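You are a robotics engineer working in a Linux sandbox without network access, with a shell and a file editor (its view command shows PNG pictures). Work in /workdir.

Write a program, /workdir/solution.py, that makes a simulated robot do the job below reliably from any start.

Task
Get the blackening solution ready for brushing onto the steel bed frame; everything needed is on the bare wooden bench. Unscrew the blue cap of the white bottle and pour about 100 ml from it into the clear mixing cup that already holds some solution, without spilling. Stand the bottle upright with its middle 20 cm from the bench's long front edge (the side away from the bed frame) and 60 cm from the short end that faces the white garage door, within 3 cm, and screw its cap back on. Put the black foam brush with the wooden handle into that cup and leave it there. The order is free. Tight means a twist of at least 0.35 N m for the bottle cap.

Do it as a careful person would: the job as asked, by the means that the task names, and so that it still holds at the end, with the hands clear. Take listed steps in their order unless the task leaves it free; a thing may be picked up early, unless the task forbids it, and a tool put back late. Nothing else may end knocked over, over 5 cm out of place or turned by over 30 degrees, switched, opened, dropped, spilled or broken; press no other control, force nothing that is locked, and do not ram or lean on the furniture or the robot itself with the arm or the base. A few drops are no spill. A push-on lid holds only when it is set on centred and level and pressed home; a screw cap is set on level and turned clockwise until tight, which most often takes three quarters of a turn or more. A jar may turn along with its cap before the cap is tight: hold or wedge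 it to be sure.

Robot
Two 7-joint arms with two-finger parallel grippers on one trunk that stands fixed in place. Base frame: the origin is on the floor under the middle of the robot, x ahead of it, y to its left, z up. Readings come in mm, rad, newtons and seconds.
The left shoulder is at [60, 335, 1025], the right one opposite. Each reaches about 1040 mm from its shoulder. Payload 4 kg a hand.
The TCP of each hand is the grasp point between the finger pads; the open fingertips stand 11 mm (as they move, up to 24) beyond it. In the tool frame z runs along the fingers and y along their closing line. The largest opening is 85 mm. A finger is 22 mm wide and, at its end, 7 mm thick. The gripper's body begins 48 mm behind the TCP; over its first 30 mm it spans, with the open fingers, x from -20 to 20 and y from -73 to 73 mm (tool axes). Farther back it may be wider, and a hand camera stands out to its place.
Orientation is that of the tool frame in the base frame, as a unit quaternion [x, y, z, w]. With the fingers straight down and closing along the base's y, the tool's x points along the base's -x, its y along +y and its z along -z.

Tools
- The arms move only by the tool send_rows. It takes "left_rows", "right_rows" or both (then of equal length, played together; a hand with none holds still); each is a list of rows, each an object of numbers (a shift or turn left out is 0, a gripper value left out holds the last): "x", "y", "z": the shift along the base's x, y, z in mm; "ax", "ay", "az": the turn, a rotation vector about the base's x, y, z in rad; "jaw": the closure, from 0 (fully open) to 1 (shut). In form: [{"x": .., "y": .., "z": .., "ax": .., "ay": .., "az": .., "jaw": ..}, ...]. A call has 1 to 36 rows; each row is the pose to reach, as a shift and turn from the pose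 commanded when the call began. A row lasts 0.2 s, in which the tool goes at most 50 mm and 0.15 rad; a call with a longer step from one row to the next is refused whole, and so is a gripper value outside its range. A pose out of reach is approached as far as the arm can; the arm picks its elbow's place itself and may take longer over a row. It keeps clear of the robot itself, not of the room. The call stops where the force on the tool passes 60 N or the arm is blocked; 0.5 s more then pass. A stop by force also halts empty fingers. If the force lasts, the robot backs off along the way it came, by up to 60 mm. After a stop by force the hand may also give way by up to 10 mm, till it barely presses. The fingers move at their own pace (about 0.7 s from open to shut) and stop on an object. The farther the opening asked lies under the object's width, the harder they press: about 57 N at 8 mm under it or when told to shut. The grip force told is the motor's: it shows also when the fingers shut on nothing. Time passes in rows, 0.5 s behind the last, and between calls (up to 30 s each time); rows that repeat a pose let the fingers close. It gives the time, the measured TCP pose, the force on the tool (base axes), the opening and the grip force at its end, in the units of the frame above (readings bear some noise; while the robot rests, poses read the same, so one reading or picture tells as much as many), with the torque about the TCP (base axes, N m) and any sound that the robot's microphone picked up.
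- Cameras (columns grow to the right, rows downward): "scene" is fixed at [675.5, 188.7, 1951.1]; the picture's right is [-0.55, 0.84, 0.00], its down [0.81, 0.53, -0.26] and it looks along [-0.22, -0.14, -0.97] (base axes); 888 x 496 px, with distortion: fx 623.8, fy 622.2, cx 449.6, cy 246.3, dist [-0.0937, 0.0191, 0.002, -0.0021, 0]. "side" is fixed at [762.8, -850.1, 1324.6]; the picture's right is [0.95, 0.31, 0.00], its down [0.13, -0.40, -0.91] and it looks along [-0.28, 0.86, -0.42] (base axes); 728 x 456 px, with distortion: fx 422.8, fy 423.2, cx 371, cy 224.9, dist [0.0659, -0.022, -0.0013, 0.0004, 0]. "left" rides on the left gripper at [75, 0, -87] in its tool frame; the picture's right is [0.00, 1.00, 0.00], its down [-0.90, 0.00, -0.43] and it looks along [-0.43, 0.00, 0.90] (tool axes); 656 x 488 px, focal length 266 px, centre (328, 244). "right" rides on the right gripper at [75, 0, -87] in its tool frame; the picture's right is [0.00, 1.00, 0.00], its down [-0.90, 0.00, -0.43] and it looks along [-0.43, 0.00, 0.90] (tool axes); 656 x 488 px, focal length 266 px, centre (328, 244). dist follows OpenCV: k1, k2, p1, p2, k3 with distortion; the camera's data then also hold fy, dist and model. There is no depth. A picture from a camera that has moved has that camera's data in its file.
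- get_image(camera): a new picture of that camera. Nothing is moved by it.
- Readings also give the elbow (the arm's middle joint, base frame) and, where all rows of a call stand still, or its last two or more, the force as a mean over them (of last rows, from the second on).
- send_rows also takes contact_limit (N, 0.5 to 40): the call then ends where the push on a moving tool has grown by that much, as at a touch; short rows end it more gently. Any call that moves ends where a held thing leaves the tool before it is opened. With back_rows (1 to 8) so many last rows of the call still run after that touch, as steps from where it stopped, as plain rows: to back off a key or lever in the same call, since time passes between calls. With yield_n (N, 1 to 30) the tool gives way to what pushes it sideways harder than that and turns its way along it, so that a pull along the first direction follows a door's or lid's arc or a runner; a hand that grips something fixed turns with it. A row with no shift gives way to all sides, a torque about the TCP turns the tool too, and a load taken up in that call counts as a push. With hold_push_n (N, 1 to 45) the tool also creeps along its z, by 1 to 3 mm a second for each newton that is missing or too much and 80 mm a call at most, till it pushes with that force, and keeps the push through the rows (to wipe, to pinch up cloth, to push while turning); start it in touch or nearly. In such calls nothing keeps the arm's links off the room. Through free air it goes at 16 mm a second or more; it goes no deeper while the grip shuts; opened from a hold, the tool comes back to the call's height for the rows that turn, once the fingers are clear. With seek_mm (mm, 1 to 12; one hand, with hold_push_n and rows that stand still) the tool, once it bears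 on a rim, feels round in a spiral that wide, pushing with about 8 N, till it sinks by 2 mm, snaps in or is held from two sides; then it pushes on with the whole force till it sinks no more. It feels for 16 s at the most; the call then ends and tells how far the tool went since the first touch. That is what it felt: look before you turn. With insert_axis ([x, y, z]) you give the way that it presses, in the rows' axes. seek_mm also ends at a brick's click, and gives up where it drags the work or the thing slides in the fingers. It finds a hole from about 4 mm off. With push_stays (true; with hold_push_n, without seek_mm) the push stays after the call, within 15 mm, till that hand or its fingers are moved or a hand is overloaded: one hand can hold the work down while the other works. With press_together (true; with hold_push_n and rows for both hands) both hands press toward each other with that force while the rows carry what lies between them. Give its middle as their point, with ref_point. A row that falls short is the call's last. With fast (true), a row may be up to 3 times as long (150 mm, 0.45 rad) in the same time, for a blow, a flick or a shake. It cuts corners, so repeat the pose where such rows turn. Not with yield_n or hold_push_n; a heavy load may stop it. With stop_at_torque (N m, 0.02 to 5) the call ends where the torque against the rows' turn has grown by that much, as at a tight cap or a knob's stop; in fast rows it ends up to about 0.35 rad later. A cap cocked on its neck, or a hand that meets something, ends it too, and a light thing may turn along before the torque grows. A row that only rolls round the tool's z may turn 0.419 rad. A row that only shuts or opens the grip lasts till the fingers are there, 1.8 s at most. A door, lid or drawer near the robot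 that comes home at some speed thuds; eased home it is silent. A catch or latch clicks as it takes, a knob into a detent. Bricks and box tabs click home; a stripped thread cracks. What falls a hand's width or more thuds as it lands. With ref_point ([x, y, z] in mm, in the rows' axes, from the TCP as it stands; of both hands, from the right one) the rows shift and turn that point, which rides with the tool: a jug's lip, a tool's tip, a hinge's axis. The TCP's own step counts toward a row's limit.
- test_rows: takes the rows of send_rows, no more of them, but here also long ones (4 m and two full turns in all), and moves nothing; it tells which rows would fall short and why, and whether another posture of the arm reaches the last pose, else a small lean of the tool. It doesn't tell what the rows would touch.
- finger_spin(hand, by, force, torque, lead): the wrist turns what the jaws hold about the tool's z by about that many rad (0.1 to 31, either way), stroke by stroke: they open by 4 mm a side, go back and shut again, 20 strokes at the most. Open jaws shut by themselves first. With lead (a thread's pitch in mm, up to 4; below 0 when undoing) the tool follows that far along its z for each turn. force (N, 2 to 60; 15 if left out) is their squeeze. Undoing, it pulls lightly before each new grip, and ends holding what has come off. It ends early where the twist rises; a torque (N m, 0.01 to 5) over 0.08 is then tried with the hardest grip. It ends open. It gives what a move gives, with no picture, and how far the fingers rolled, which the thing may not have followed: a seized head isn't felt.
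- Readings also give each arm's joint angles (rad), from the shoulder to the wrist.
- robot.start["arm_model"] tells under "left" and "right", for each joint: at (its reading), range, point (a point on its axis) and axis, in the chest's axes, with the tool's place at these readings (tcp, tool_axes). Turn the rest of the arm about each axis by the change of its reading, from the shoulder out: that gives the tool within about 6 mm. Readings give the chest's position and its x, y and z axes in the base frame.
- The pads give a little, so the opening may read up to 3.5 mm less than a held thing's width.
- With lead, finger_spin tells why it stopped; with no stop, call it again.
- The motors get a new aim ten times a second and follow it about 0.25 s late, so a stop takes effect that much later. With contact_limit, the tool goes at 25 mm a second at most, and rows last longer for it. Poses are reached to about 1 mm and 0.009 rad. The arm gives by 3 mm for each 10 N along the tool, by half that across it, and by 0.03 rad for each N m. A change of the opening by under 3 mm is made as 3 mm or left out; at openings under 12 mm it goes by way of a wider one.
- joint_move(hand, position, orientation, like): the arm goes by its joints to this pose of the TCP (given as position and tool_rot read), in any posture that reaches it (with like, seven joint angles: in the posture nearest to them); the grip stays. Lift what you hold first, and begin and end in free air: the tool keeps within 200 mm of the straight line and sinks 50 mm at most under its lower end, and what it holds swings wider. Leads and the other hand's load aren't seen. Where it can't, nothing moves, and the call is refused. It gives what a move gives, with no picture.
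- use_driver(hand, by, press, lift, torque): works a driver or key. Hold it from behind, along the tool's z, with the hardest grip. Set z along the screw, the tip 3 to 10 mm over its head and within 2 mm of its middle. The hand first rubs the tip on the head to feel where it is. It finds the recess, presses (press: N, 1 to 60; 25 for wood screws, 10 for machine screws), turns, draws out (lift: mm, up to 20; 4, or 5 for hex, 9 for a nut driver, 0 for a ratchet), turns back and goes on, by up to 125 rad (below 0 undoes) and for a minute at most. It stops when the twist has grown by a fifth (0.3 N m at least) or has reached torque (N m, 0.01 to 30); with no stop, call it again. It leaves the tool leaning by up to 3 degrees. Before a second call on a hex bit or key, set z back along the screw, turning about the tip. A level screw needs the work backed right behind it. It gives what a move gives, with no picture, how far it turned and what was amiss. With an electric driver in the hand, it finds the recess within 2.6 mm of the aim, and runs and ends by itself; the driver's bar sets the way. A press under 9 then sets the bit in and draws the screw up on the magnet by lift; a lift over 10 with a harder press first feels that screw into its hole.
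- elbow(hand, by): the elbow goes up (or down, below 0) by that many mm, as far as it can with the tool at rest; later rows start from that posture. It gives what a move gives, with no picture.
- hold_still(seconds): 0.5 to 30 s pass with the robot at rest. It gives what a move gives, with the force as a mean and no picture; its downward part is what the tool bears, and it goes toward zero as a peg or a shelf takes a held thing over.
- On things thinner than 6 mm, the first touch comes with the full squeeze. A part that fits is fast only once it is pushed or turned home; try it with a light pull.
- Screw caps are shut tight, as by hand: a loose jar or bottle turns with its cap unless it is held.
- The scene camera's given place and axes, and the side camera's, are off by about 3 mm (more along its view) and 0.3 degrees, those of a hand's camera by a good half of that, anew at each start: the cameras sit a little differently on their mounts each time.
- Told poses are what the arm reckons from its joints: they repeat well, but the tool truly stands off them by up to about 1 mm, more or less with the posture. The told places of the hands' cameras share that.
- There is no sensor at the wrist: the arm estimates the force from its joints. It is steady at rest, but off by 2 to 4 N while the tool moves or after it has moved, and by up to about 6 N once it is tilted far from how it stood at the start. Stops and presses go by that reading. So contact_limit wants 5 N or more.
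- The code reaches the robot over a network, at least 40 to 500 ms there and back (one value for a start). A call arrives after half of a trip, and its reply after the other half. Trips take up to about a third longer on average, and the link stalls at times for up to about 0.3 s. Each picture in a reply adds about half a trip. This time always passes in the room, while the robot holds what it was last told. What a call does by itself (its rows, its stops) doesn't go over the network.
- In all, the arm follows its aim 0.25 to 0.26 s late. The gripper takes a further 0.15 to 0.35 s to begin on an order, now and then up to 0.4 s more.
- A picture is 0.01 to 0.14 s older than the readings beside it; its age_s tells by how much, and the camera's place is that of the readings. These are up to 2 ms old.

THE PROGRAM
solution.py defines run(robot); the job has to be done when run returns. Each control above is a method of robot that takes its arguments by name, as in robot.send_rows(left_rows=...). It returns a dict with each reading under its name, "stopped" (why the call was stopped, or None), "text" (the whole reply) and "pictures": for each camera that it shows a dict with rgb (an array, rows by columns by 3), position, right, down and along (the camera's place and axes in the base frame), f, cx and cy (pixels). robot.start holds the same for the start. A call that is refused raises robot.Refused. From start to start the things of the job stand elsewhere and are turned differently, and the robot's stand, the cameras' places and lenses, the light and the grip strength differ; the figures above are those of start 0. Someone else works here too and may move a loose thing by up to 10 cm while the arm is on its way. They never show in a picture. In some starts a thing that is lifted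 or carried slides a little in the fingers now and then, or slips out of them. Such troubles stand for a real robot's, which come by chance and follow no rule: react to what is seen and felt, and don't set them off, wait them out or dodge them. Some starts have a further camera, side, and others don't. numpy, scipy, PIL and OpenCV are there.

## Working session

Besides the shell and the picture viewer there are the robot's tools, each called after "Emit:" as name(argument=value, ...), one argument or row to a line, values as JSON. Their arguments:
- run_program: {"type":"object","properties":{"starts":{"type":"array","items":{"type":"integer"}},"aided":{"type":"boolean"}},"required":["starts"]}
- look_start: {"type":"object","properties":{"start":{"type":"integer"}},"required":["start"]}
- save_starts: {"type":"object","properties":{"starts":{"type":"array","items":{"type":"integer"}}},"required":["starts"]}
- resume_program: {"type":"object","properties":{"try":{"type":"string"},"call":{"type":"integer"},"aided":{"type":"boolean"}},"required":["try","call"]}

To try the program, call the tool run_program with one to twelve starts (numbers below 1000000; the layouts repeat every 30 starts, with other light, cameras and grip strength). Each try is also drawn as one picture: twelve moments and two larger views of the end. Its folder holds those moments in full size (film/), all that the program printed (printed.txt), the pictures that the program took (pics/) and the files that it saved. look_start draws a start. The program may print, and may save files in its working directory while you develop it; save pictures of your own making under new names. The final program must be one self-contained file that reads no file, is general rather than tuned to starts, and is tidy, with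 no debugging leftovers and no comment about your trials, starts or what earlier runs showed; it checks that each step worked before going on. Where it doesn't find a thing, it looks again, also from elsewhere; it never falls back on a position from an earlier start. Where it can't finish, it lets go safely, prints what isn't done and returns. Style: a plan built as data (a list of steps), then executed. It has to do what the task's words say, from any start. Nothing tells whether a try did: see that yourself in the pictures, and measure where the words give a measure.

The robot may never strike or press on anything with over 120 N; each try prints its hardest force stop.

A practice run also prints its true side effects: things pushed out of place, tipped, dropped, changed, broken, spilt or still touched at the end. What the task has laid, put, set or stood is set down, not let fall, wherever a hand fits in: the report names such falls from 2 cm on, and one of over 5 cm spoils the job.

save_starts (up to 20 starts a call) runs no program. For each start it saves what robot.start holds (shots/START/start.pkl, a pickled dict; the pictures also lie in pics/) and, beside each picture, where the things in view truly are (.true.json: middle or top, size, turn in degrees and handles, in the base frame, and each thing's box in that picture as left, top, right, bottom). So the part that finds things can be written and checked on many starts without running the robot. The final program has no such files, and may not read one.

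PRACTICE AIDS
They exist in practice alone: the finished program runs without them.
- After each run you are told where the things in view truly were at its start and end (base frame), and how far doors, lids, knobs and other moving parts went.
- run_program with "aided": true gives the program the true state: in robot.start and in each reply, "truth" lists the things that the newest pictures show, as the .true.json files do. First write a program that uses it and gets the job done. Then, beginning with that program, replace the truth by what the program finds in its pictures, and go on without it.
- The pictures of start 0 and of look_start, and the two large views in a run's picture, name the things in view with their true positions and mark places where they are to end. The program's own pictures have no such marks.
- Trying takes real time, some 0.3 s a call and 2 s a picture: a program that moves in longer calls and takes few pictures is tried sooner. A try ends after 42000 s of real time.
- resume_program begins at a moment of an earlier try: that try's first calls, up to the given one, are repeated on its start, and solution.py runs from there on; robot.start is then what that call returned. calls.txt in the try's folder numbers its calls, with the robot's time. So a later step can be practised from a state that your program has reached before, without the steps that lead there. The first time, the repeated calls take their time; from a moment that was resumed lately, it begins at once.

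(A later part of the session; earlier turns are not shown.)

```bash
cd /workdir && wc -l src/*.py && cat src/a_head.py src/b_arm.py
```

```text
   133 src/a_head.py
   138 src/b_arm.py
   180 src/c_view.py
   340 src/d_find.py
   227 src/e_hand.py
   371 src/f_plan.py
   754 src/g_job.py
  2143 total
"""Gets the blackening solution ready: uncap the bottle, pour 100 ml, cap it, stand it in its place, put the brush in.

The left hand holds the bottle from the side. The right hand works the cap, watches the level in the cup with its
camera while the left one pours, and handles the brush. Lengths are in mm and angles in rad, in the base frame.
"""
from collections import namedtuple

import cv2
import numpy as np
from scipy import ndimage
from scipy.spatial.transform import Rotation

# What is asked.
POUR_ML = 100.0
GOAL_FROM_FRONT, GOAL_FROM_END = 200.0, 600.0
CAP_TWIST = 0.55

# The things. Outlines are (height, radius).
BENCH_TOP = 800.0
BOTTLE = np.array([(0, 36), (114, 36), (138, 27.5), (151, 13.4), (168, 13.4)])
BOTTLE_RADIUS, NECK_TOP, NECK_RADIUS = 36.0, 168.0, 13.4
CAP_TOP, CAP_HEIGHT, CAP_RADIUS = 171.0, 16.0, 16.5
CUP = np.array([(0, 38.5), (60, 43.5), (118, 49.0)])
RIM_HEIGHT, RIM_RADIUS = 123.0, 52.0
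BRUSH_LENGTH, FOAM_LENGTH, FOAM_WIDTH, FOAM_HEIGHT, HANDLE_RADIUS = 175.0, 65.0, 50.0, 16.0, 5.5

UP = np.array([0.0, 0.0, 1.0])
rad = np.radians


np.set_printoptions(precision=2, suppress=True, linewidth=170)  #dbg
def note(*a): print(*a, file=NOTES, flush=True)  #dbg
NOTES = open("notes.txt", "w")  #dbg
class Trouble(Exception):
    """A step did not work."""


class NoWay(Trouble):
    """The room, as far as it is known, leaves no way for a move."""


class Refusal(Trouble):
    """The robot has not taken a call."""


# ---------------------------------------------------------------- geometry

def norm(v):
    return np.linalg.norm(v, axis=-1)


def heading(yaw):
    yaw = np.asarray(yaw, float)
    return np.stack([np.cos(yaw), np.sin(yaw), np.zeros_like(yaw)], -1)


def wrap(angle):
    return (angle + np.pi) % (2 * np.pi) - np.pi


def turn(axis, angle):
    """Rotation matrices about unit axes; both arguments broadcast."""
    v = np.asarray(axis, float) * np.asarray(angle, float)[..., None]
    return Rotation.from_rotvec(v.reshape(-1, 3)).as_matrix().reshape(v.shape + (3,))


def turn_vector(R):
    return Rotation.from_matrix(R.reshape(-1, 3, 3)).as_rotvec().reshape(R.shape[:-1])


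def apply(R, v):
    return (R @ np.asarray(v, float)[..., None])[..., 0]


def tool_axes(yaw, pitch, roll=0.0):
    """The tool pointing toward yaw, pitch below level; unrolled, its camera is on top."""
    return turn(UP, yaw) @ turn((0, 1, 0), np.pi / 2 + np.asarray(pitch)) @ turn(UP, np.pi + np.asarray(roll))


def on_bench(xy, height=0.0):
    xy = np.asarray(xy, float)[..., :2]
    return np.concatenate([xy, np.zeros_like(xy[..., :1])], -1) + (BENCH_TOP + np.asarray(height))[..., None] * UP


def level(poses, height=FOAM_HEIGHT / 2):
    """The frames of the level brush at (x, y, direction of the foam); it lies on the bench unless it is higher."""
    return on_bench(poses, height), turn(UP, poses[..., 2])


def grid(*axes):
    """All combinations of the values, one flat array for each axis."""
    return [a.ravel() for a in np.meshgrid(*axes, indexing="ij")]


def place_balls(balls, p, R):
    """Balls (x, y, z, radius) of a body, with that body at the poses p, R."""
    centres = p[..., None, :] + balls[:, :3] @ np.swapaxes(R, -1, -2)
    return np.concatenate([centres, np.broadcast_to(balls[:, 3:], centres.shape[:-1] + (1,))], -1)


def rings(outline, foot, axes=np.eye(3)):
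    """Points round a body with this outline."""
    circle = heading(rad(np.arange(0, 360, 22.5)))
    return foot + np.vstack([height * UP + radius * circle for height, radius in outline]) @ axes.T


def finger_reach(opening):
    """How far the fingertips stand beyond the TCP."""
    return np.sqrt(57.15 ** 2 - (opening / 2 - 5.2) ** 2) - 32.3


def hand_balls(opening, fingers=True):
    """The hand and wrist as balls in the tool frame."""
    half, tip = opening / 2, finger_reach(opening)
    balls = [(0, 0, -70, 26), (0, 0, -104, 40), (0, 0, -140, 43), (80, 0, -101, 22), (-46, 0, -101, 24),
             (0, 0, -185, 48), (0, 0, -230, 48), (0, 0, -270, 50), (0, 0, -310, 58)]
    for s in (-1, 1):
        balls += [(64, 26 * s, -153, 24), (0, (half + 15) * s, tip - 56, 21), (0, (38 + 0.4 * half) * s, -76, 22)]
        if fingers:
            balls += [(0, (half + 4) * s, tip - 9, 12), (0, (half + 6) * s, tip - 29, 13)]
    return np.array(balls, float)


def hand_blocks(opening):
    """The parts of the hand that its own camera sees, as convex bodies in the tool frame."""
    half, tip = opening / 2, finger_reach(opening)
    blocks = [[(20, -45, -52), (20, 45, -52), (38, -45, -76), (38, 45, -76)]]
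    for s in (-1, 1):
        blocks += [[(12, s * (half - 1), tip + 1), (12, s * (half + 8), tip + 1),
                    (12, s * (half - 1), tip - 38), (12, s * (half + 15), tip - 38)],
                   [(15, s * (half - 1), tip - 38), (15, s * (half + 30), tip - 44), (15, s * (half + 60), -76),
                    (20, s * (half - 2), tip - 50), (20, s * 8, -76)]]
    return [np.vstack([block, np.multiply(block, (-1, 1, 1))]) for block in blocks]


class Arm:
    """One arm's kinematics, from the model that the robot tells."""

    def __init__(self, start, name):
        model = start["arm_model"][name]
        axes, chest = np.array(start["chest axes"]), np.array(start["chest position"])
        self.zero = np.array(model["at"])
        self.limit = np.array(model["range"])[:, 1]
        self.points = np.array(model["point"]) @ axes + chest
        self.axes = np.array(model["axis"]) @ axes
        self.axes /= norm(self.axes)[:, None]
        self.tcp = np.array(model["tcp"]) @ axes + chest
        self.tool = Rotation.from_matrix((np.array(model["tool_axes"]) @ axes).T).as_matrix()
        self.shoulder = np.append(self.points[0, :2], self.points[1, 2])
        links = np.diff([self.points[1], self.points[3], self.points[5], self.tcp], axis=0)
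        self.lengths = norm(links)
        mast = [(-50, 0, z, 60) for z in range(850, 1700, 100)]
        self.stand = np.array(mast + [(self.shoulder[0], side * self.shoulder[1], z, 60) for side in (-1, 1) for z in (820, 900)])
        self.sense = np.ones(7)
        self.sense[::2] = np.sign(np.sum(self.axes[::2] * np.vstack([UP, links]), 1))

    def forward(self, q):
        """TCP, tool axes and elbow at these joint angles."""
        R, shift = np.eye(3), np.zeros(3)
        for j in range(7):
            point = apply(R, self.points[j]) + shift
            if j == 3:
                elbow = point
            R = R @ turn(self.axes[j], q[..., j] - self.zero[j])
            shift = point - apply(R, self.points[j])
        return apply(R, self.tcp) + shift, R @ self.tool, elbow

    def solve(self, p, R):
        """Joint angles with the elbow up, the elbow, and the ease: how far (mm) the pose is from any limit."""
        upper, fore, tool = self.lengths
        span = p - tool * R[..., 2] - self.shoulder
        length = norm(span)
        q1 = np.arctan2(span[..., 1], span[..., 0])
        q4 = np.arccos(np.clip((length ** 2 - upper ** 2 - fore ** 2) / (2 * upper * fore), -1, 1))
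        q2 = np.arctan2(norm(span[..., :2]), span[..., 2]) - np.arctan2(fore * np.sin(q4), upper + fore * np.cos(q4))
        M = np.swapaxes(turn(UP, q1) @ turn((0, 1, 0), q2 + q4), -1, -2) @ R @ turn(UP, np.pi)
        level = 1 - 2 * R[..., 2, 2] ** 2
        bend = np.where(M[..., 0, 2] < 0.9 * level * np.abs(M[..., 1, 2]), -1.0, 1.0)
        q5 = np.arctan2(bend * M[..., 1, 2], bend * M[..., 0, 2])
        q6 = bend * np.arccos(np.clip(M[..., 2, 2], -1, 1))
        q7 = np.arctan2(bend * M[..., 2, 1], -bend * M[..., 2, 0])
        q = np.stack([q1, q2, np.zeros_like(q1), q4, q5, q6, q7], -1) * self.sense
        elbow = self.shoulder + upper * (np.sin(q2)[..., None] * heading(q1) + np.cos(q2)[..., None] * UP)
        ease = np.minimum(1.5 * (upper + fore - length), 150 * (self.limit - np.abs(q)).min(-1))
        return q, elbow, ease

    def balls(self, p, R, elbow, hand):
        """The hand's balls at these poses, with the forearm and the upper arm."""
        wrist = p - self.lengths[2] * R[..., 2]
        share = np.array([0.25, 0.5, 0.75, 1.0])[:, None]
        centres = np.concatenate([wrist[..., None, :] + share * (elbow - wrist)[..., None, :],
                                  elbow[..., None, :] + 0.8 * share * (self.shoulder - elbow)[..., None, :]], -2)
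        links = np.concatenate([centres, np.full(centres.shape[:-1] + (1,), 60.0)], -1)
        return np.concatenate([place_balls(hand, p, R), links], -2)


class Bench:
    """The bench top: its front corner on the garage door's side, and the direction away from its front edge."""

    def __init__(self, corner, yaw):
        self.corner, self.yaw = np.asarray(corner, float), yaw
        self.axes = np.array([heading(yaw)[:2], heading(yaw - np.pi / 2)[:2]])

    def point(self, from_front, from_end):
        return self.corner + np.stack([from_front, from_end], -1) @ self.axes

    def measure(self, xy):
        """Distances from the front edge and from the end."""
        return (np.asarray(xy)[..., :2] - self.corner) @ self.axes.T


class Room:
    """What the arms have to keep clear of: the bench, the clutter on it and the things of the job."""
    CELL, FIRST, SHAPE = 10.0, np.array([-100.0, -200.0, 0.0]), (75, 170, 50)

    def __init__(self, bench):
        self.bench = bench
        self.heights, self.distance = np.zeros(self.SHAPE[:2]), np.full(self.SHAPE, 1000.0)
        self.bottle = self.cup = self.brush = self.cap = None
        self.dipped = False

    def set_clutter(self, heights):
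        """Low heights count as flat, since a flat thing hides as much wood as a low tent over it would."""
        self.heights = heights
        likely = np.interp(heights, (0, 20, 140, 200, 240), (0, 15, 25, 200, 240))
        free = np.arange(self.SHAPE[2]) * self.CELL >= likely[..., None]
        if not free.all():
            self.distance = ndimage.distance_transform_edt(free) * self.CELL - self.CELL / 2

    def cells(self):
        """The bench points that the clutter's heights belong to."""
        index = np.indices(self.SHAPE[:2]) * self.CELL
        return self.bench.point(index[0] + self.FIRST[0], index[1] + self.FIRST[1])

    def posts(self, skip):
        """The things of the job as upright cylinders (x, y, radius, height)."""
        posts = []
        if self.bottle is not None and "bottle" not in skip:
            posts += [(*self.bottle, BOTTLE_RADIUS, 140), (*self.bottle, CAP_RADIUS, CAP_TOP)]
        if self.cup is not None and "cup" not in skip:
            posts += [(*self.cup, RIM_RADIUS + 2, RIM_HEIGHT + 2)]
            if self.dipped:
                posts += [(*self.cup, RIM_RADIUS + 25, BRUSH_LENGTH + 15)]
        if self.cap is not None and "cap" not in skip:
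            posts += [(*self.cap, CAP_RADIUS, CAP_HEIGHT)]
        if self.brush is not None and "brush" not in skip:
            for along, radius in ((-78, 10), (-58, 10), (-38, 10), (-18, 10), (2, 10), (42, 31), (68, 31)):
                posts += [(*(self.brush[:2] + along * heading(self.brush[2])[:2]), radius, FOAM_HEIGHT)]
        return posts

    def clearance(self, balls, skip=()):
        """The least gap between each set of balls and the room, leaving out what skip names."""
        flat, height = self.bench.measure(balls), balls[..., 2] - BENCH_TOP
        index = (np.concatenate([flat, height[..., None]], -1) - self.FIRST) / self.CELL
        gap = ndimage.map_coordinates(self.distance, np.moveaxis(index, -1, 0), order=1, mode="nearest")
        if "bench" not in skip:
            gap = np.minimum(gap, height)
        for x, y, radius, top in self.posts(skip):
            side, above = norm(balls[..., :2] - (x, y)) - radius, height - top
            outside = np.hypot(np.maximum(side, 0), np.maximum(above, 0))
            gap = np.minimum(gap, outside + np.minimum(np.maximum(side, above), 0))
        return (gap - balls[..., 3]).min(-1)


def gap_between(balls, others):
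    """The least gap between each set of balls and one other set."""
    x, y, z, radius = np.ascontiguousarray(np.moveaxis(balls, -1, 0), np.float32)
    gap = np.full(x.shape, np.inf, np.float32)
    for ox, oy, oz, other_radius in np.asarray(others, np.float32):
        np.minimum(gap, np.sqrt((x - ox) ** 2 + (y - oy) ** 2 + (z - oz) ** 2) - other_radius, out=gap)
    return (gap - radius).min(-1)
```

```bash
cd /workdir && cat src/c_view.py src/e_hand.py
```

```text
# ---------------------------------------------------------------- seeing

CLIPPED = 249


def ramp(value, low, high):
    return np.clip((value - low) / (high - low), 0, 1)


class View:
    """One picture with its camera, leaving out what the convex bodies in_front hide.

    Colours are scaled so that the bench's wood always looks the same.
    """
    WOOD = np.array([205.0, 176.0, 134.0])

    def __init__(self, picture, in_front=()):
        self.origin = np.array(picture["position"], float)
        self.axes = np.array([picture["right"], picture["down"], picture["along"]], float)
        self.focal = np.array([picture["f"], picture.get("fy", picture["f"])], float)
        self.centre = np.array([picture["cx"], picture["cy"]], float) - 0.5
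        self.lens = np.array(picture.get("dist", np.zeros(5)), float)
        rgb = cv2.GaussianBlur(np.asarray(picture["rgb"], np.float32), (0, 0), 0.7)
        self.size = np.array(rgb.shape[1::-1])
        clipped = rgb.max(2) > CLIPPED
        rgb = rgb * self.balance(rgb)
        self.light = light = rgb.mean(2)
        self.warmth = warmth = (rgb[..., 0] - rgb[..., 2]) / (rgb.sum(2) + 30)
        self.wood = np.maximum(ramp(warmth, 0.085, 0.11) * ramp(warmth, 0.21, 0.18) * ramp(light, 100, 130), clipped)
        self.white = ramp(warmth, 0.105, 0.08) * ramp(warmth, -0.02, 0.005) * ramp(light, 90, 135)
        self.blue = ramp(warmth, 0.005, -0.035)
        self.cool = ramp(warmth, 0.09, 0.05) * ramp(light, 200, 170)
        self.dark = ramp(light, 100, 75) * ramp(warmth, -0.05, -0.02)
        self.tone = np.log(light + 15)
        self.slopes = np.dstack([cv2.Sobel(channel, cv2.CV_32F, dx, 1 - dx, scale=1 / 8)
                                 for dx in (1, 0) for channel in (self.tone, 4 * cv2.GaussianBlur(warmth, (0, 0), 1))])
        self.open = np.zeros(light.shape, np.float32)
        self.open[1:-1, 1:-1] = 1
        for points in in_front:
            pixels = self.project(points)
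            pixels = pixels[pixels[:, 0] > -999]
            if len(pixels) > 2:
                cv2.fillConvexPoly(self.open, cv2.convexHull(np.round(pixels).astype(np.int32)), 0)

    def balance(self, rgb):
        """Channel gains, from the warmest of the pixels that look at bench height in front of the robot."""
        v, u = np.mgrid[0:self.size[1]:4, 0:self.size[0]:4].reshape(2, -1)
        rays = np.c_[(np.c_[u, v] - self.centre) / self.focal, np.ones(len(u))] @ self.axes
        hits = self.origin + rays * (BENCH_TOP - self.origin[2]) / np.minimum(rays[:, 2:], -1e-3)
        ahead = np.all((hits[:, :2] > (430, -800)) & (hits[:, :2] < (1300, 600)), 1)
        colours = rgb[v, u][ahead]
        if len(colours) < 100:
            return np.float32(1)
        colours = colours[colours[:, 0] >= 0.65 * np.percentile(colours[:, 0], 95)]
        if np.sum(colours.max(1) <= CLIPPED) >= 30:
            colours = colours[colours.max(1) <= CLIPPED]
        excess = colours[:, 0] - colours[:, 2]
        top = np.percentile(excess, 95)
        return (self.WOOD / np.maximum(np.median(colours[excess >= top - 0.25 * abs(top)], 0), 40)).astype(np.float32)

    def project(self, points):
        """Pixels of points; those behind the camera or far outside its view come out as -1000."""
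        c = (np.asarray(points) - self.origin) @ self.axes.T
        x, y = np.moveaxis(c[..., :2] / np.maximum(c[..., 2:], 1e-3), -1, 0)
        r2 = np.minimum(x * x + y * y, 9.0)
        k1, k2, p1, p2, k3 = self.lens
        gain = 1 + r2 * (k1 + r2 * (k2 + r2 * k3))
        bent = np.stack([x * gain + 2 * p1 * x * y + p2 * (r2 + 2 * x * x),
                         y * gain + 2 * p2 * x * y + p1 * (r2 + 2 * y * y)], -1)
        return np.where((r2 < 3.5)[..., None], bent * self.focal + self.centre, -1000.0)

    def inside(self, pixels):
        return self.at(self.open, pixels) > 0.99

    @staticmethod
    def at(image, pixels):
        """The image's values at the pixels, 0 outside it."""
        flat = np.asarray(pixels, np.float32).reshape(-1, 2)
        rows = np.concatenate([flat, np.zeros((1024 - len(flat) % 1024, 2), np.float32)]).reshape(-1, 1024, 2)
        values = cv2.remap(image, rows, None, cv2.INTER_LINEAR).reshape((-1,) + image.shape[2:])
        return values[:len(flat)].reshape(pixels.shape[:-1] + image.shape[2:])

    def sample(self, image, points):
        return self.at(image, self.project(points))

    def grain(self, point):
        """The size of a pixel at that point."""
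        return norm(point - self.origin) / self.focal[0]

    def across(self, points, along):
        """Pixels of points on a curve, and the unit normals of its image."""
        pixels = self.project(points)
        tangent = self.project(points + 0.5 * along) - pixels
        return pixels, tangent[..., ::-1] * (1, -1) / (norm(tangent)[..., None] + 1e-9)

    def contrast(self, pixels, normal):
        """How fast the colour changes at the pixels, along the normals."""
        slopes = self.at(self.slopes, pixels)
        return norm(slopes[..., :2] * normal[..., :1] + slopes[..., 2:] * normal[..., 1:])

    def edge(self, curve, faint=0.05):
        """How well (0 to 1) the picture shows an edge along a curve, by the part of it that lies in view."""
        points, along, real = curve
        pixels, normal = self.across(points, along)
        strength = self.contrast(pixels, normal)
        return self.mean(strength / (strength + faint), real & self.inside(pixels))

    def band(self, curve, half_width):
        """How well the picture shows edges on both sides of a curve."""
        points, along, real = curve
        pixels, normal = self.across(points, along)
        aside = normal * (half_width / self.grain(points))[..., None]
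        strength = np.sqrt(self.contrast(pixels + aside, normal) * self.contrast(pixels - aside, normal))
        return self.mean(strength / (strength + 0.1), real & self.inside(pixels + aside) & self.inside(pixels - aside))

    def ridge(self, curve, half_width):
        """How well the picture shows a bright line along a curve."""
        points, along, real = curve
        pixels, normal = self.across(points, along)
        aside = normal * np.maximum(1.0 + half_width / self.grain(points), 2.0)[..., None]
        rise = self.at(self.tone, pixels) - (self.at(self.tone, pixels + aside) + self.at(self.tone, pixels - aside)) / 2
        return self.mean(rise / (np.abs(rise) + 0.15), real & self.inside(pixels + aside) & self.inside(pixels - aside))

    def share(self, image, points):
        """The mean of an image over the points that lie in view."""
        pixels = self.project(points)
        return self.mean(self.at(image, pixels), self.inside(pixels), 0.9)

    @staticmethod
    def mean(values, valid, least=0.6):
        return (values * valid).sum(-1) / np.maximum(valid.sum(-1), least * valid.shape[-1])


class Round:
    """Round bodies (a foot point and an axis each) as a camera sees them; angle 0 faces the camera."""

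    def __init__(self, view, foot, axis=UP):
        self.foot, self.axis = foot[..., None, :], np.broadcast_to(axis, foot.shape)[..., None, :]
        to_camera = view.origin - self.foot
        self.camera_height = np.sum(to_camera * self.axis, -1)
        flat = to_camera - self.camera_height[..., None] * self.axis
        self.camera_radius = norm(flat) + 1e-6
        self.front = flat / self.camera_radius[..., None]
        self.side = np.cross(self.axis, self.front)

    def spoke(self, angle):
        return np.cos(angle)[..., None] * self.front + np.sin(angle)[..., None] * self.side

    def points(self, height, radius, angle):
        height, radius = np.asarray(height, float), np.asarray(radius, float)
        return self.foot + height[..., None] * self.axis + radius[..., None] * self.spoke(angle)

    def hoop(self, height, radius, first=-180, last=180, count=24):
        """A curve round the body between two angles in degrees."""
        angle = rad(first + (np.arange(count) + 0.5) * (last - first) / count)
        return self.points(height, radius, angle), self.spoke(angle + np.pi / 2), True

    def flanks(self, outline, heights):
        """The two curves along which the body stands out against what is behind it."""
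        height, hand = grid(heights, (-1, 1))
        radius = np.interp(height, *outline.T)
        slope = (np.interp(height + 0.1, *outline.T) - radius) / 0.1
        cosine = (radius - slope * (height - self.camera_height)) / self.camera_radius
        angle = hand * np.arccos(np.clip(cosine, -1, 1))
        return self.points(height, radius, angle), self.axis + slope[:, None] * self.spoke(angle), np.abs(cosine) < 0.95


def best_of(score, poses):
    values = np.concatenate([score(poses[i:i + 4000]) for i in range(0, len(poses), 4000)])
    return poses[np.argmax(values)], values.max()


def polish(score, pose, steps, rounds=4):
    """Climbs to the best score near a pose on ever finer grids."""
    pattern = np.stack(grid(*[np.linspace(-1, 1, 7)] * len(pose)), -1)
    for k in range(rounds):
        pose, value = best_of(score, pose + pattern * np.asarray(steps) * 0.45 ** k)
    return pose, value


# ---------------------------------------------------------------- moving

FULL_OPENING = 85.0
NO_BALLS = np.zeros((0, 4))


def strain(margin, least, ample):
    """The cost of a margin: 0 where it is ample, 1 at the least that will do, endless below that."""
    return np.where(margin < least, np.inf, (np.maximum(ample - margin, 0) / (ample - least)) ** 2)


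def listed(values):
    return [float(v) for v in values]


class Link:
    """The robot with its newest readings."""

    def __init__(self, robot):
        self.robot, self.readings = robot, robot.start

    def call(self, control, **arguments):
        try:
            reply = getattr(self.robot, control)(**arguments)
        except self.robot.Refused as refusal:
            raise Refusal(f"{control} was refused: {refusal}")
        if "left_position" in reply:
            self.readings = reply
        return reply

    def picture(self, camera):
        return self.call("get_image", camera=camera)["pictures"][camera]


class Hand:
    """One hand with its arm. Its load is what it holds, as balls in the tool frame."""

    def __init__(self, link, name):
        self.link, self.name, self.arm = link, name, Arm(link.robot.start, name)
        self.room, self.other, self.load = None, None, NO_BALLS

    def read(self, key):
        return np.array(self.link.readings[f"{self.name}_{key}"], float)

    @property
    def p(self):
        return self.read("position")

    @property
    def R(self):
        return Rotation.from_quat(self.read("tool_rot")).as_matrix()

    @property
    def width(self):
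        return float(self.read("grip_width"))

    @property
    def body(self):
        return np.vstack([hand_balls(self.width), self.load])

    @property
    def balls(self):
        return self.arm.balls(self.p, self.R, self.read("elbow"), self.body)

    def view(self, *in_front):
        picture = self.link.picture(self.name)
        return View(picture, [self.p + block @ self.R.T for block in hand_blocks(self.width)] + list(in_front))

    def gap(self, p, R, elbow, body, skip, others):
        balls = self.arm.balls(p, R, elbow, body)
        return np.minimum(self.room.clearance(balls, skip), gap_between(balls, others))

    def reach(self, p, R):
        """What it costs that each path, a row of poses, comes near the arm's limits; and the elbow along it."""
        q, elbow, ease = self.arm.solve(p, R)
        jumps = np.abs(np.diff(q, axis=-2)).max((-1, -2), initial=0) > 1.3
        return np.where(jumps, np.inf, strain(ease.min(-1), 8, 60)), elbow

    def cost(self, p, R, body, skip=(), others=NO_BALLS, least=6.0, ample=45.0):
        """The cost of each path: how near it comes to the arm's limits and to what is in the way."""
        R = np.broadcast_to(R, p.shape + (3,))
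        cost, elbow = self.reach(p, R)
        for batch in np.array_split(np.flatnonzero(np.isfinite(cost)), 1 + p.size // 15000):
            cost[batch] += strain(self.gap(p[batch], R[batch], elbow[batch], body, skip, others).min(-1), least, ample)
        return cost

    def send(self, rows, **options):
        return self.link.call("send_rows", **{f"{self.name}_rows": rows}, **options)

    def rows(self, p, R):
        moves = np.c_[p - self.p, turn_vector(R @ self.R.T)]
        return [dict(zip(("x", "y", "z", "ax", "ay", "az"), listed(move))) for move in moves]

    def follow(self, p, R, step=35.0, swing=0.12, **options):
        """Goes through the poses, at most step and swing a row. Tells whether it was stopped on the way."""
        p = np.vstack([self.p, p])
        R = np.concatenate([[self.R], np.broadcast_to(R, (len(p) - 1, 3, 3))])
        shifts, turns = np.diff(p, axis=0), turn_vector(R[1:] @ np.swapaxes(R[:-1], 1, 2))
        marks = np.append(0, np.cumsum(np.maximum(norm(shifts) / step, norm(turns) / swing) + 1e-6))
        count = int(np.ceil(marks[-1]))
        index = np.interp(np.append(np.arange(count) + 0.5, count) / count * marks[-1], marks, np.arange(len(p)))
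        k = np.minimum(index.astype(int), len(shifts) - 1)
        p, R = p[k] + (index - k)[:, None] * shifts[k], turn(turns[k], index - k) @ R[k]
        for part in np.array_split(np.arange(len(p)), 1 + len(p) // 22):
            stopped = self.send(self.rows(p[part], R[part]), **options)["stopped"]
            if stopped:
                note(self.name, "stopped:", stopped, self.p, self.read("force"))  #dbg
                return stopped
        return None

    def go(self, p, R=None, **pace):
        """Goes through the poses and makes sure that it has arrived."""
        p = np.reshape(p, (-1, 3))
        R = np.broadcast_to(self.R if R is None else R, p.shape + (3,))
        stopped = self.follow(p, R, **pace)
        if stopped or norm(self.p - p[-1]) > 8 or norm(turn_vector(R[-1] @ self.R.T)) > 0.06:
            note(self.name, "short", self.p, p[-1], self.read("joint angles"), self.link.readings["text"][-300:])  #dbg
            raise Trouble(f"the {self.name} hand did not get there ({stopped or 'out of reach'})")

    def touch(self, p, force=7.0, step=2.0):
        """Creeps straight toward p. Tells whether it has met something."""
        return bool(self.follow([p], self.R, step=step, contact_limit=force))

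    def grip(self, opening):
        """Asks for that opening and waits for the fingers."""
        self.send([{"jaw": float(np.clip(1 - opening / FULL_OPENING, 0, 1))}] * 3)

    def roll(self, angle):
        """Turns about the tool's z."""
        count = int(np.ceil(abs(angle) / 0.35))
        turns = np.outer(np.arange(1, count + 1) / count * angle, self.R[:, 2])
        if self.send([dict(zip(("ax", "ay", "az"), listed(v))) for v in turns])["stopped"]:
            raise Trouble(f"the {self.name} hand could not roll")

    def plan_travel(self, p, R):
        """The cheapest way to the pose: straight up, by the joints through some postures, straight down.

        A load is kept low and over the bench's bare front part.
        """
        q, body = self.read("joint angles"), self.body
        others = np.vstack([self.other.balls, self.arm.stand])
        heights = np.array([0.0, 50, 110, 180, 260])

        def column(p, R):
            path = p + heights[:, None, None] * np.linspace(0, 1, 6)[:, None] * UP
            R = np.broadcast_to(R, path.shape + (3,))
            angles, elbow, ease = self.arm.solve(path, R)
            gap = self.gap(path, R, elbow, body, (), others)
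            fine = (ease.min(1) >= min(ease[0, 0], 8) - 1) & (gap.min(1) >= min(gap[0, 0], 15) - 4)
            fine &= np.abs(np.diff(angles, axis=1)).max((1, 2)) < 0.6
            return angles[:, -1], np.flatnonzero(fine)

        def best_way(i, j, postures):
            legs = np.diff(postures, axis=1)
            paths = postures[:, :-1, None] + np.linspace(0, 1, 24)[:, None] * legs[:, :, None]
            tcp, axes, elbow = self.arm.forward(paths)
            gap = self.gap(tcp, axes, elbow, body, (), others).min((1, 2))
            cost = (2 * strain(gap, 15, 65) + (heights[i] + heights[j]) / 800 + np.abs(legs).max(-1).sum(-1) / 12
                    + norm(np.diff(tcp, axis=2)).sum((1, 2)) / 2500)
            if len(self.load):
                astray = ramp(np.abs(self.room.bench.measure(tcp)[..., 0] - 170), 80, 200)
                cost += 1.5 * astray.mean((1, 2)) + (tcp[..., 2].max((1, 2)) - max(p[2], self.p[2])) / 250
            k = np.argmin(cost)
            return cost[k], heights[i[k]], heights[j[k]], postures[k, 1:]

        tops, rises = column(self.p, self.R)
        overs, lifts = column(p, R)
        tops += q - tops[0]
        i, j = grid(rises, lifts)
        best = best_way(i, j, np.stack([tops[i], overs[j]], 1))
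        random = np.random.default_rng(0)
        for spread in (0.6, 1.0, 1.4):
            if best[0] < 1.2:
                break
            i, j = random.choice(rises, 250), random.choice(lifts, 250)
            via = tops[i] + random.uniform(0.1, 0.9, (250, 7)) * (overs[j] - tops[i])
            via += spread * random.normal(0, (0.3, 0.3, 0.2, 0.3, 0.4, 0.4, 0.4), (250, 7))
            via = np.clip(via, 0.2 - self.arm.limit, self.arm.limit - 0.2)
            via[:, 3] = np.maximum(via[:, 3], 0.4)
            best = min(best, best_way(i, j, np.stack([tops[i], via, overs[j]], 1)), key=lambda way: way[0])
        return best

    def travel(self, p, R):
        """Goes to the pose through free air, into the posture with the elbow up."""
        cost, rise, lift, postures = self.plan_travel(p, R)
        note(self.name, "travel", p, "cost %.2f" % cost, rise, lift, len(postures), postures[-1])  #dbg
        if not np.isfinite(cost):
            raise NoWay(f"there is no free way for the {self.name} hand")
        if rise:
            self.go(self.p + rise * UP)
        stops = [self.read("joint angles")]
        for posture in postures:
            legs = 1 + int(np.max(np.abs(posture - stops[-1]) / (1.3, 1.3, 1.3, 1.3, 1.6, 1.6, 3.2)))
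            stops += list(np.linspace(stops[-1], posture, legs + 1)[1:])
        poses = [self.arm.forward(stop)[:2] for stop in stops[1:-1]] + [(p + lift * UP, R)]
        for posture, pose in zip(stops[1:], poses):
            self.swing(posture, *pose)
        if lift or norm(self.p - p) > 3:
            self.go(p, R)

    def swing(self, posture, p, R):
        """Goes by the joints to the posture or, where the robot won't, by rows along the same way."""
        try:
            stopped = self.link.call("joint_move", hand=self.name, position=listed(p), like=listed(posture),
                                     orientation=listed(Rotation.from_matrix(R).as_quat()))["stopped"]
        except Refusal:
            note("joint_move refused", self.read("joint angles"), posture)  #dbg
            stopped = self.follow(*self.arm.forward(np.linspace(self.read("joint angles"), posture, 12)[1:])[:2])
        if np.abs(self.read("joint angles") - posture).max() > 0.15: note("posture off", self.read("joint angles"), posture)  #dbg
        if stopped or norm(self.p - p) > 25:
            note("swing stopped", stopped, self.p, p)  #dbg
            raise Trouble(f"the {self.name} arm was stopped on its way ({stopped or 'out of reach'})")

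    def upright(self, p, wrist=None):
        """The tool's axes for pointing straight down at p, with the last joint at that angle or about as it is."""
        if wrist is None:
            wrist = np.clip(self.read("joint angles")[6], -2.4, 2.4)
        R = tool_axes(rad(np.arange(0, 360, 2.0)), np.pi / 2)
        return R[np.argmin(np.abs(self.arm.solve(np.tile(p, (len(R), 1)), R)[0][:, 6] - wrist))]

    def park(self):
        """Goes out of the way of the other arm and of the scene camera."""
        rest = self.arm.shoulder + (305, np.sign(self.arm.shoulder[1]) * 215, 130)
        if norm(self.p - rest) > 60:
            self.travel(rest, self.upright(rest))
```

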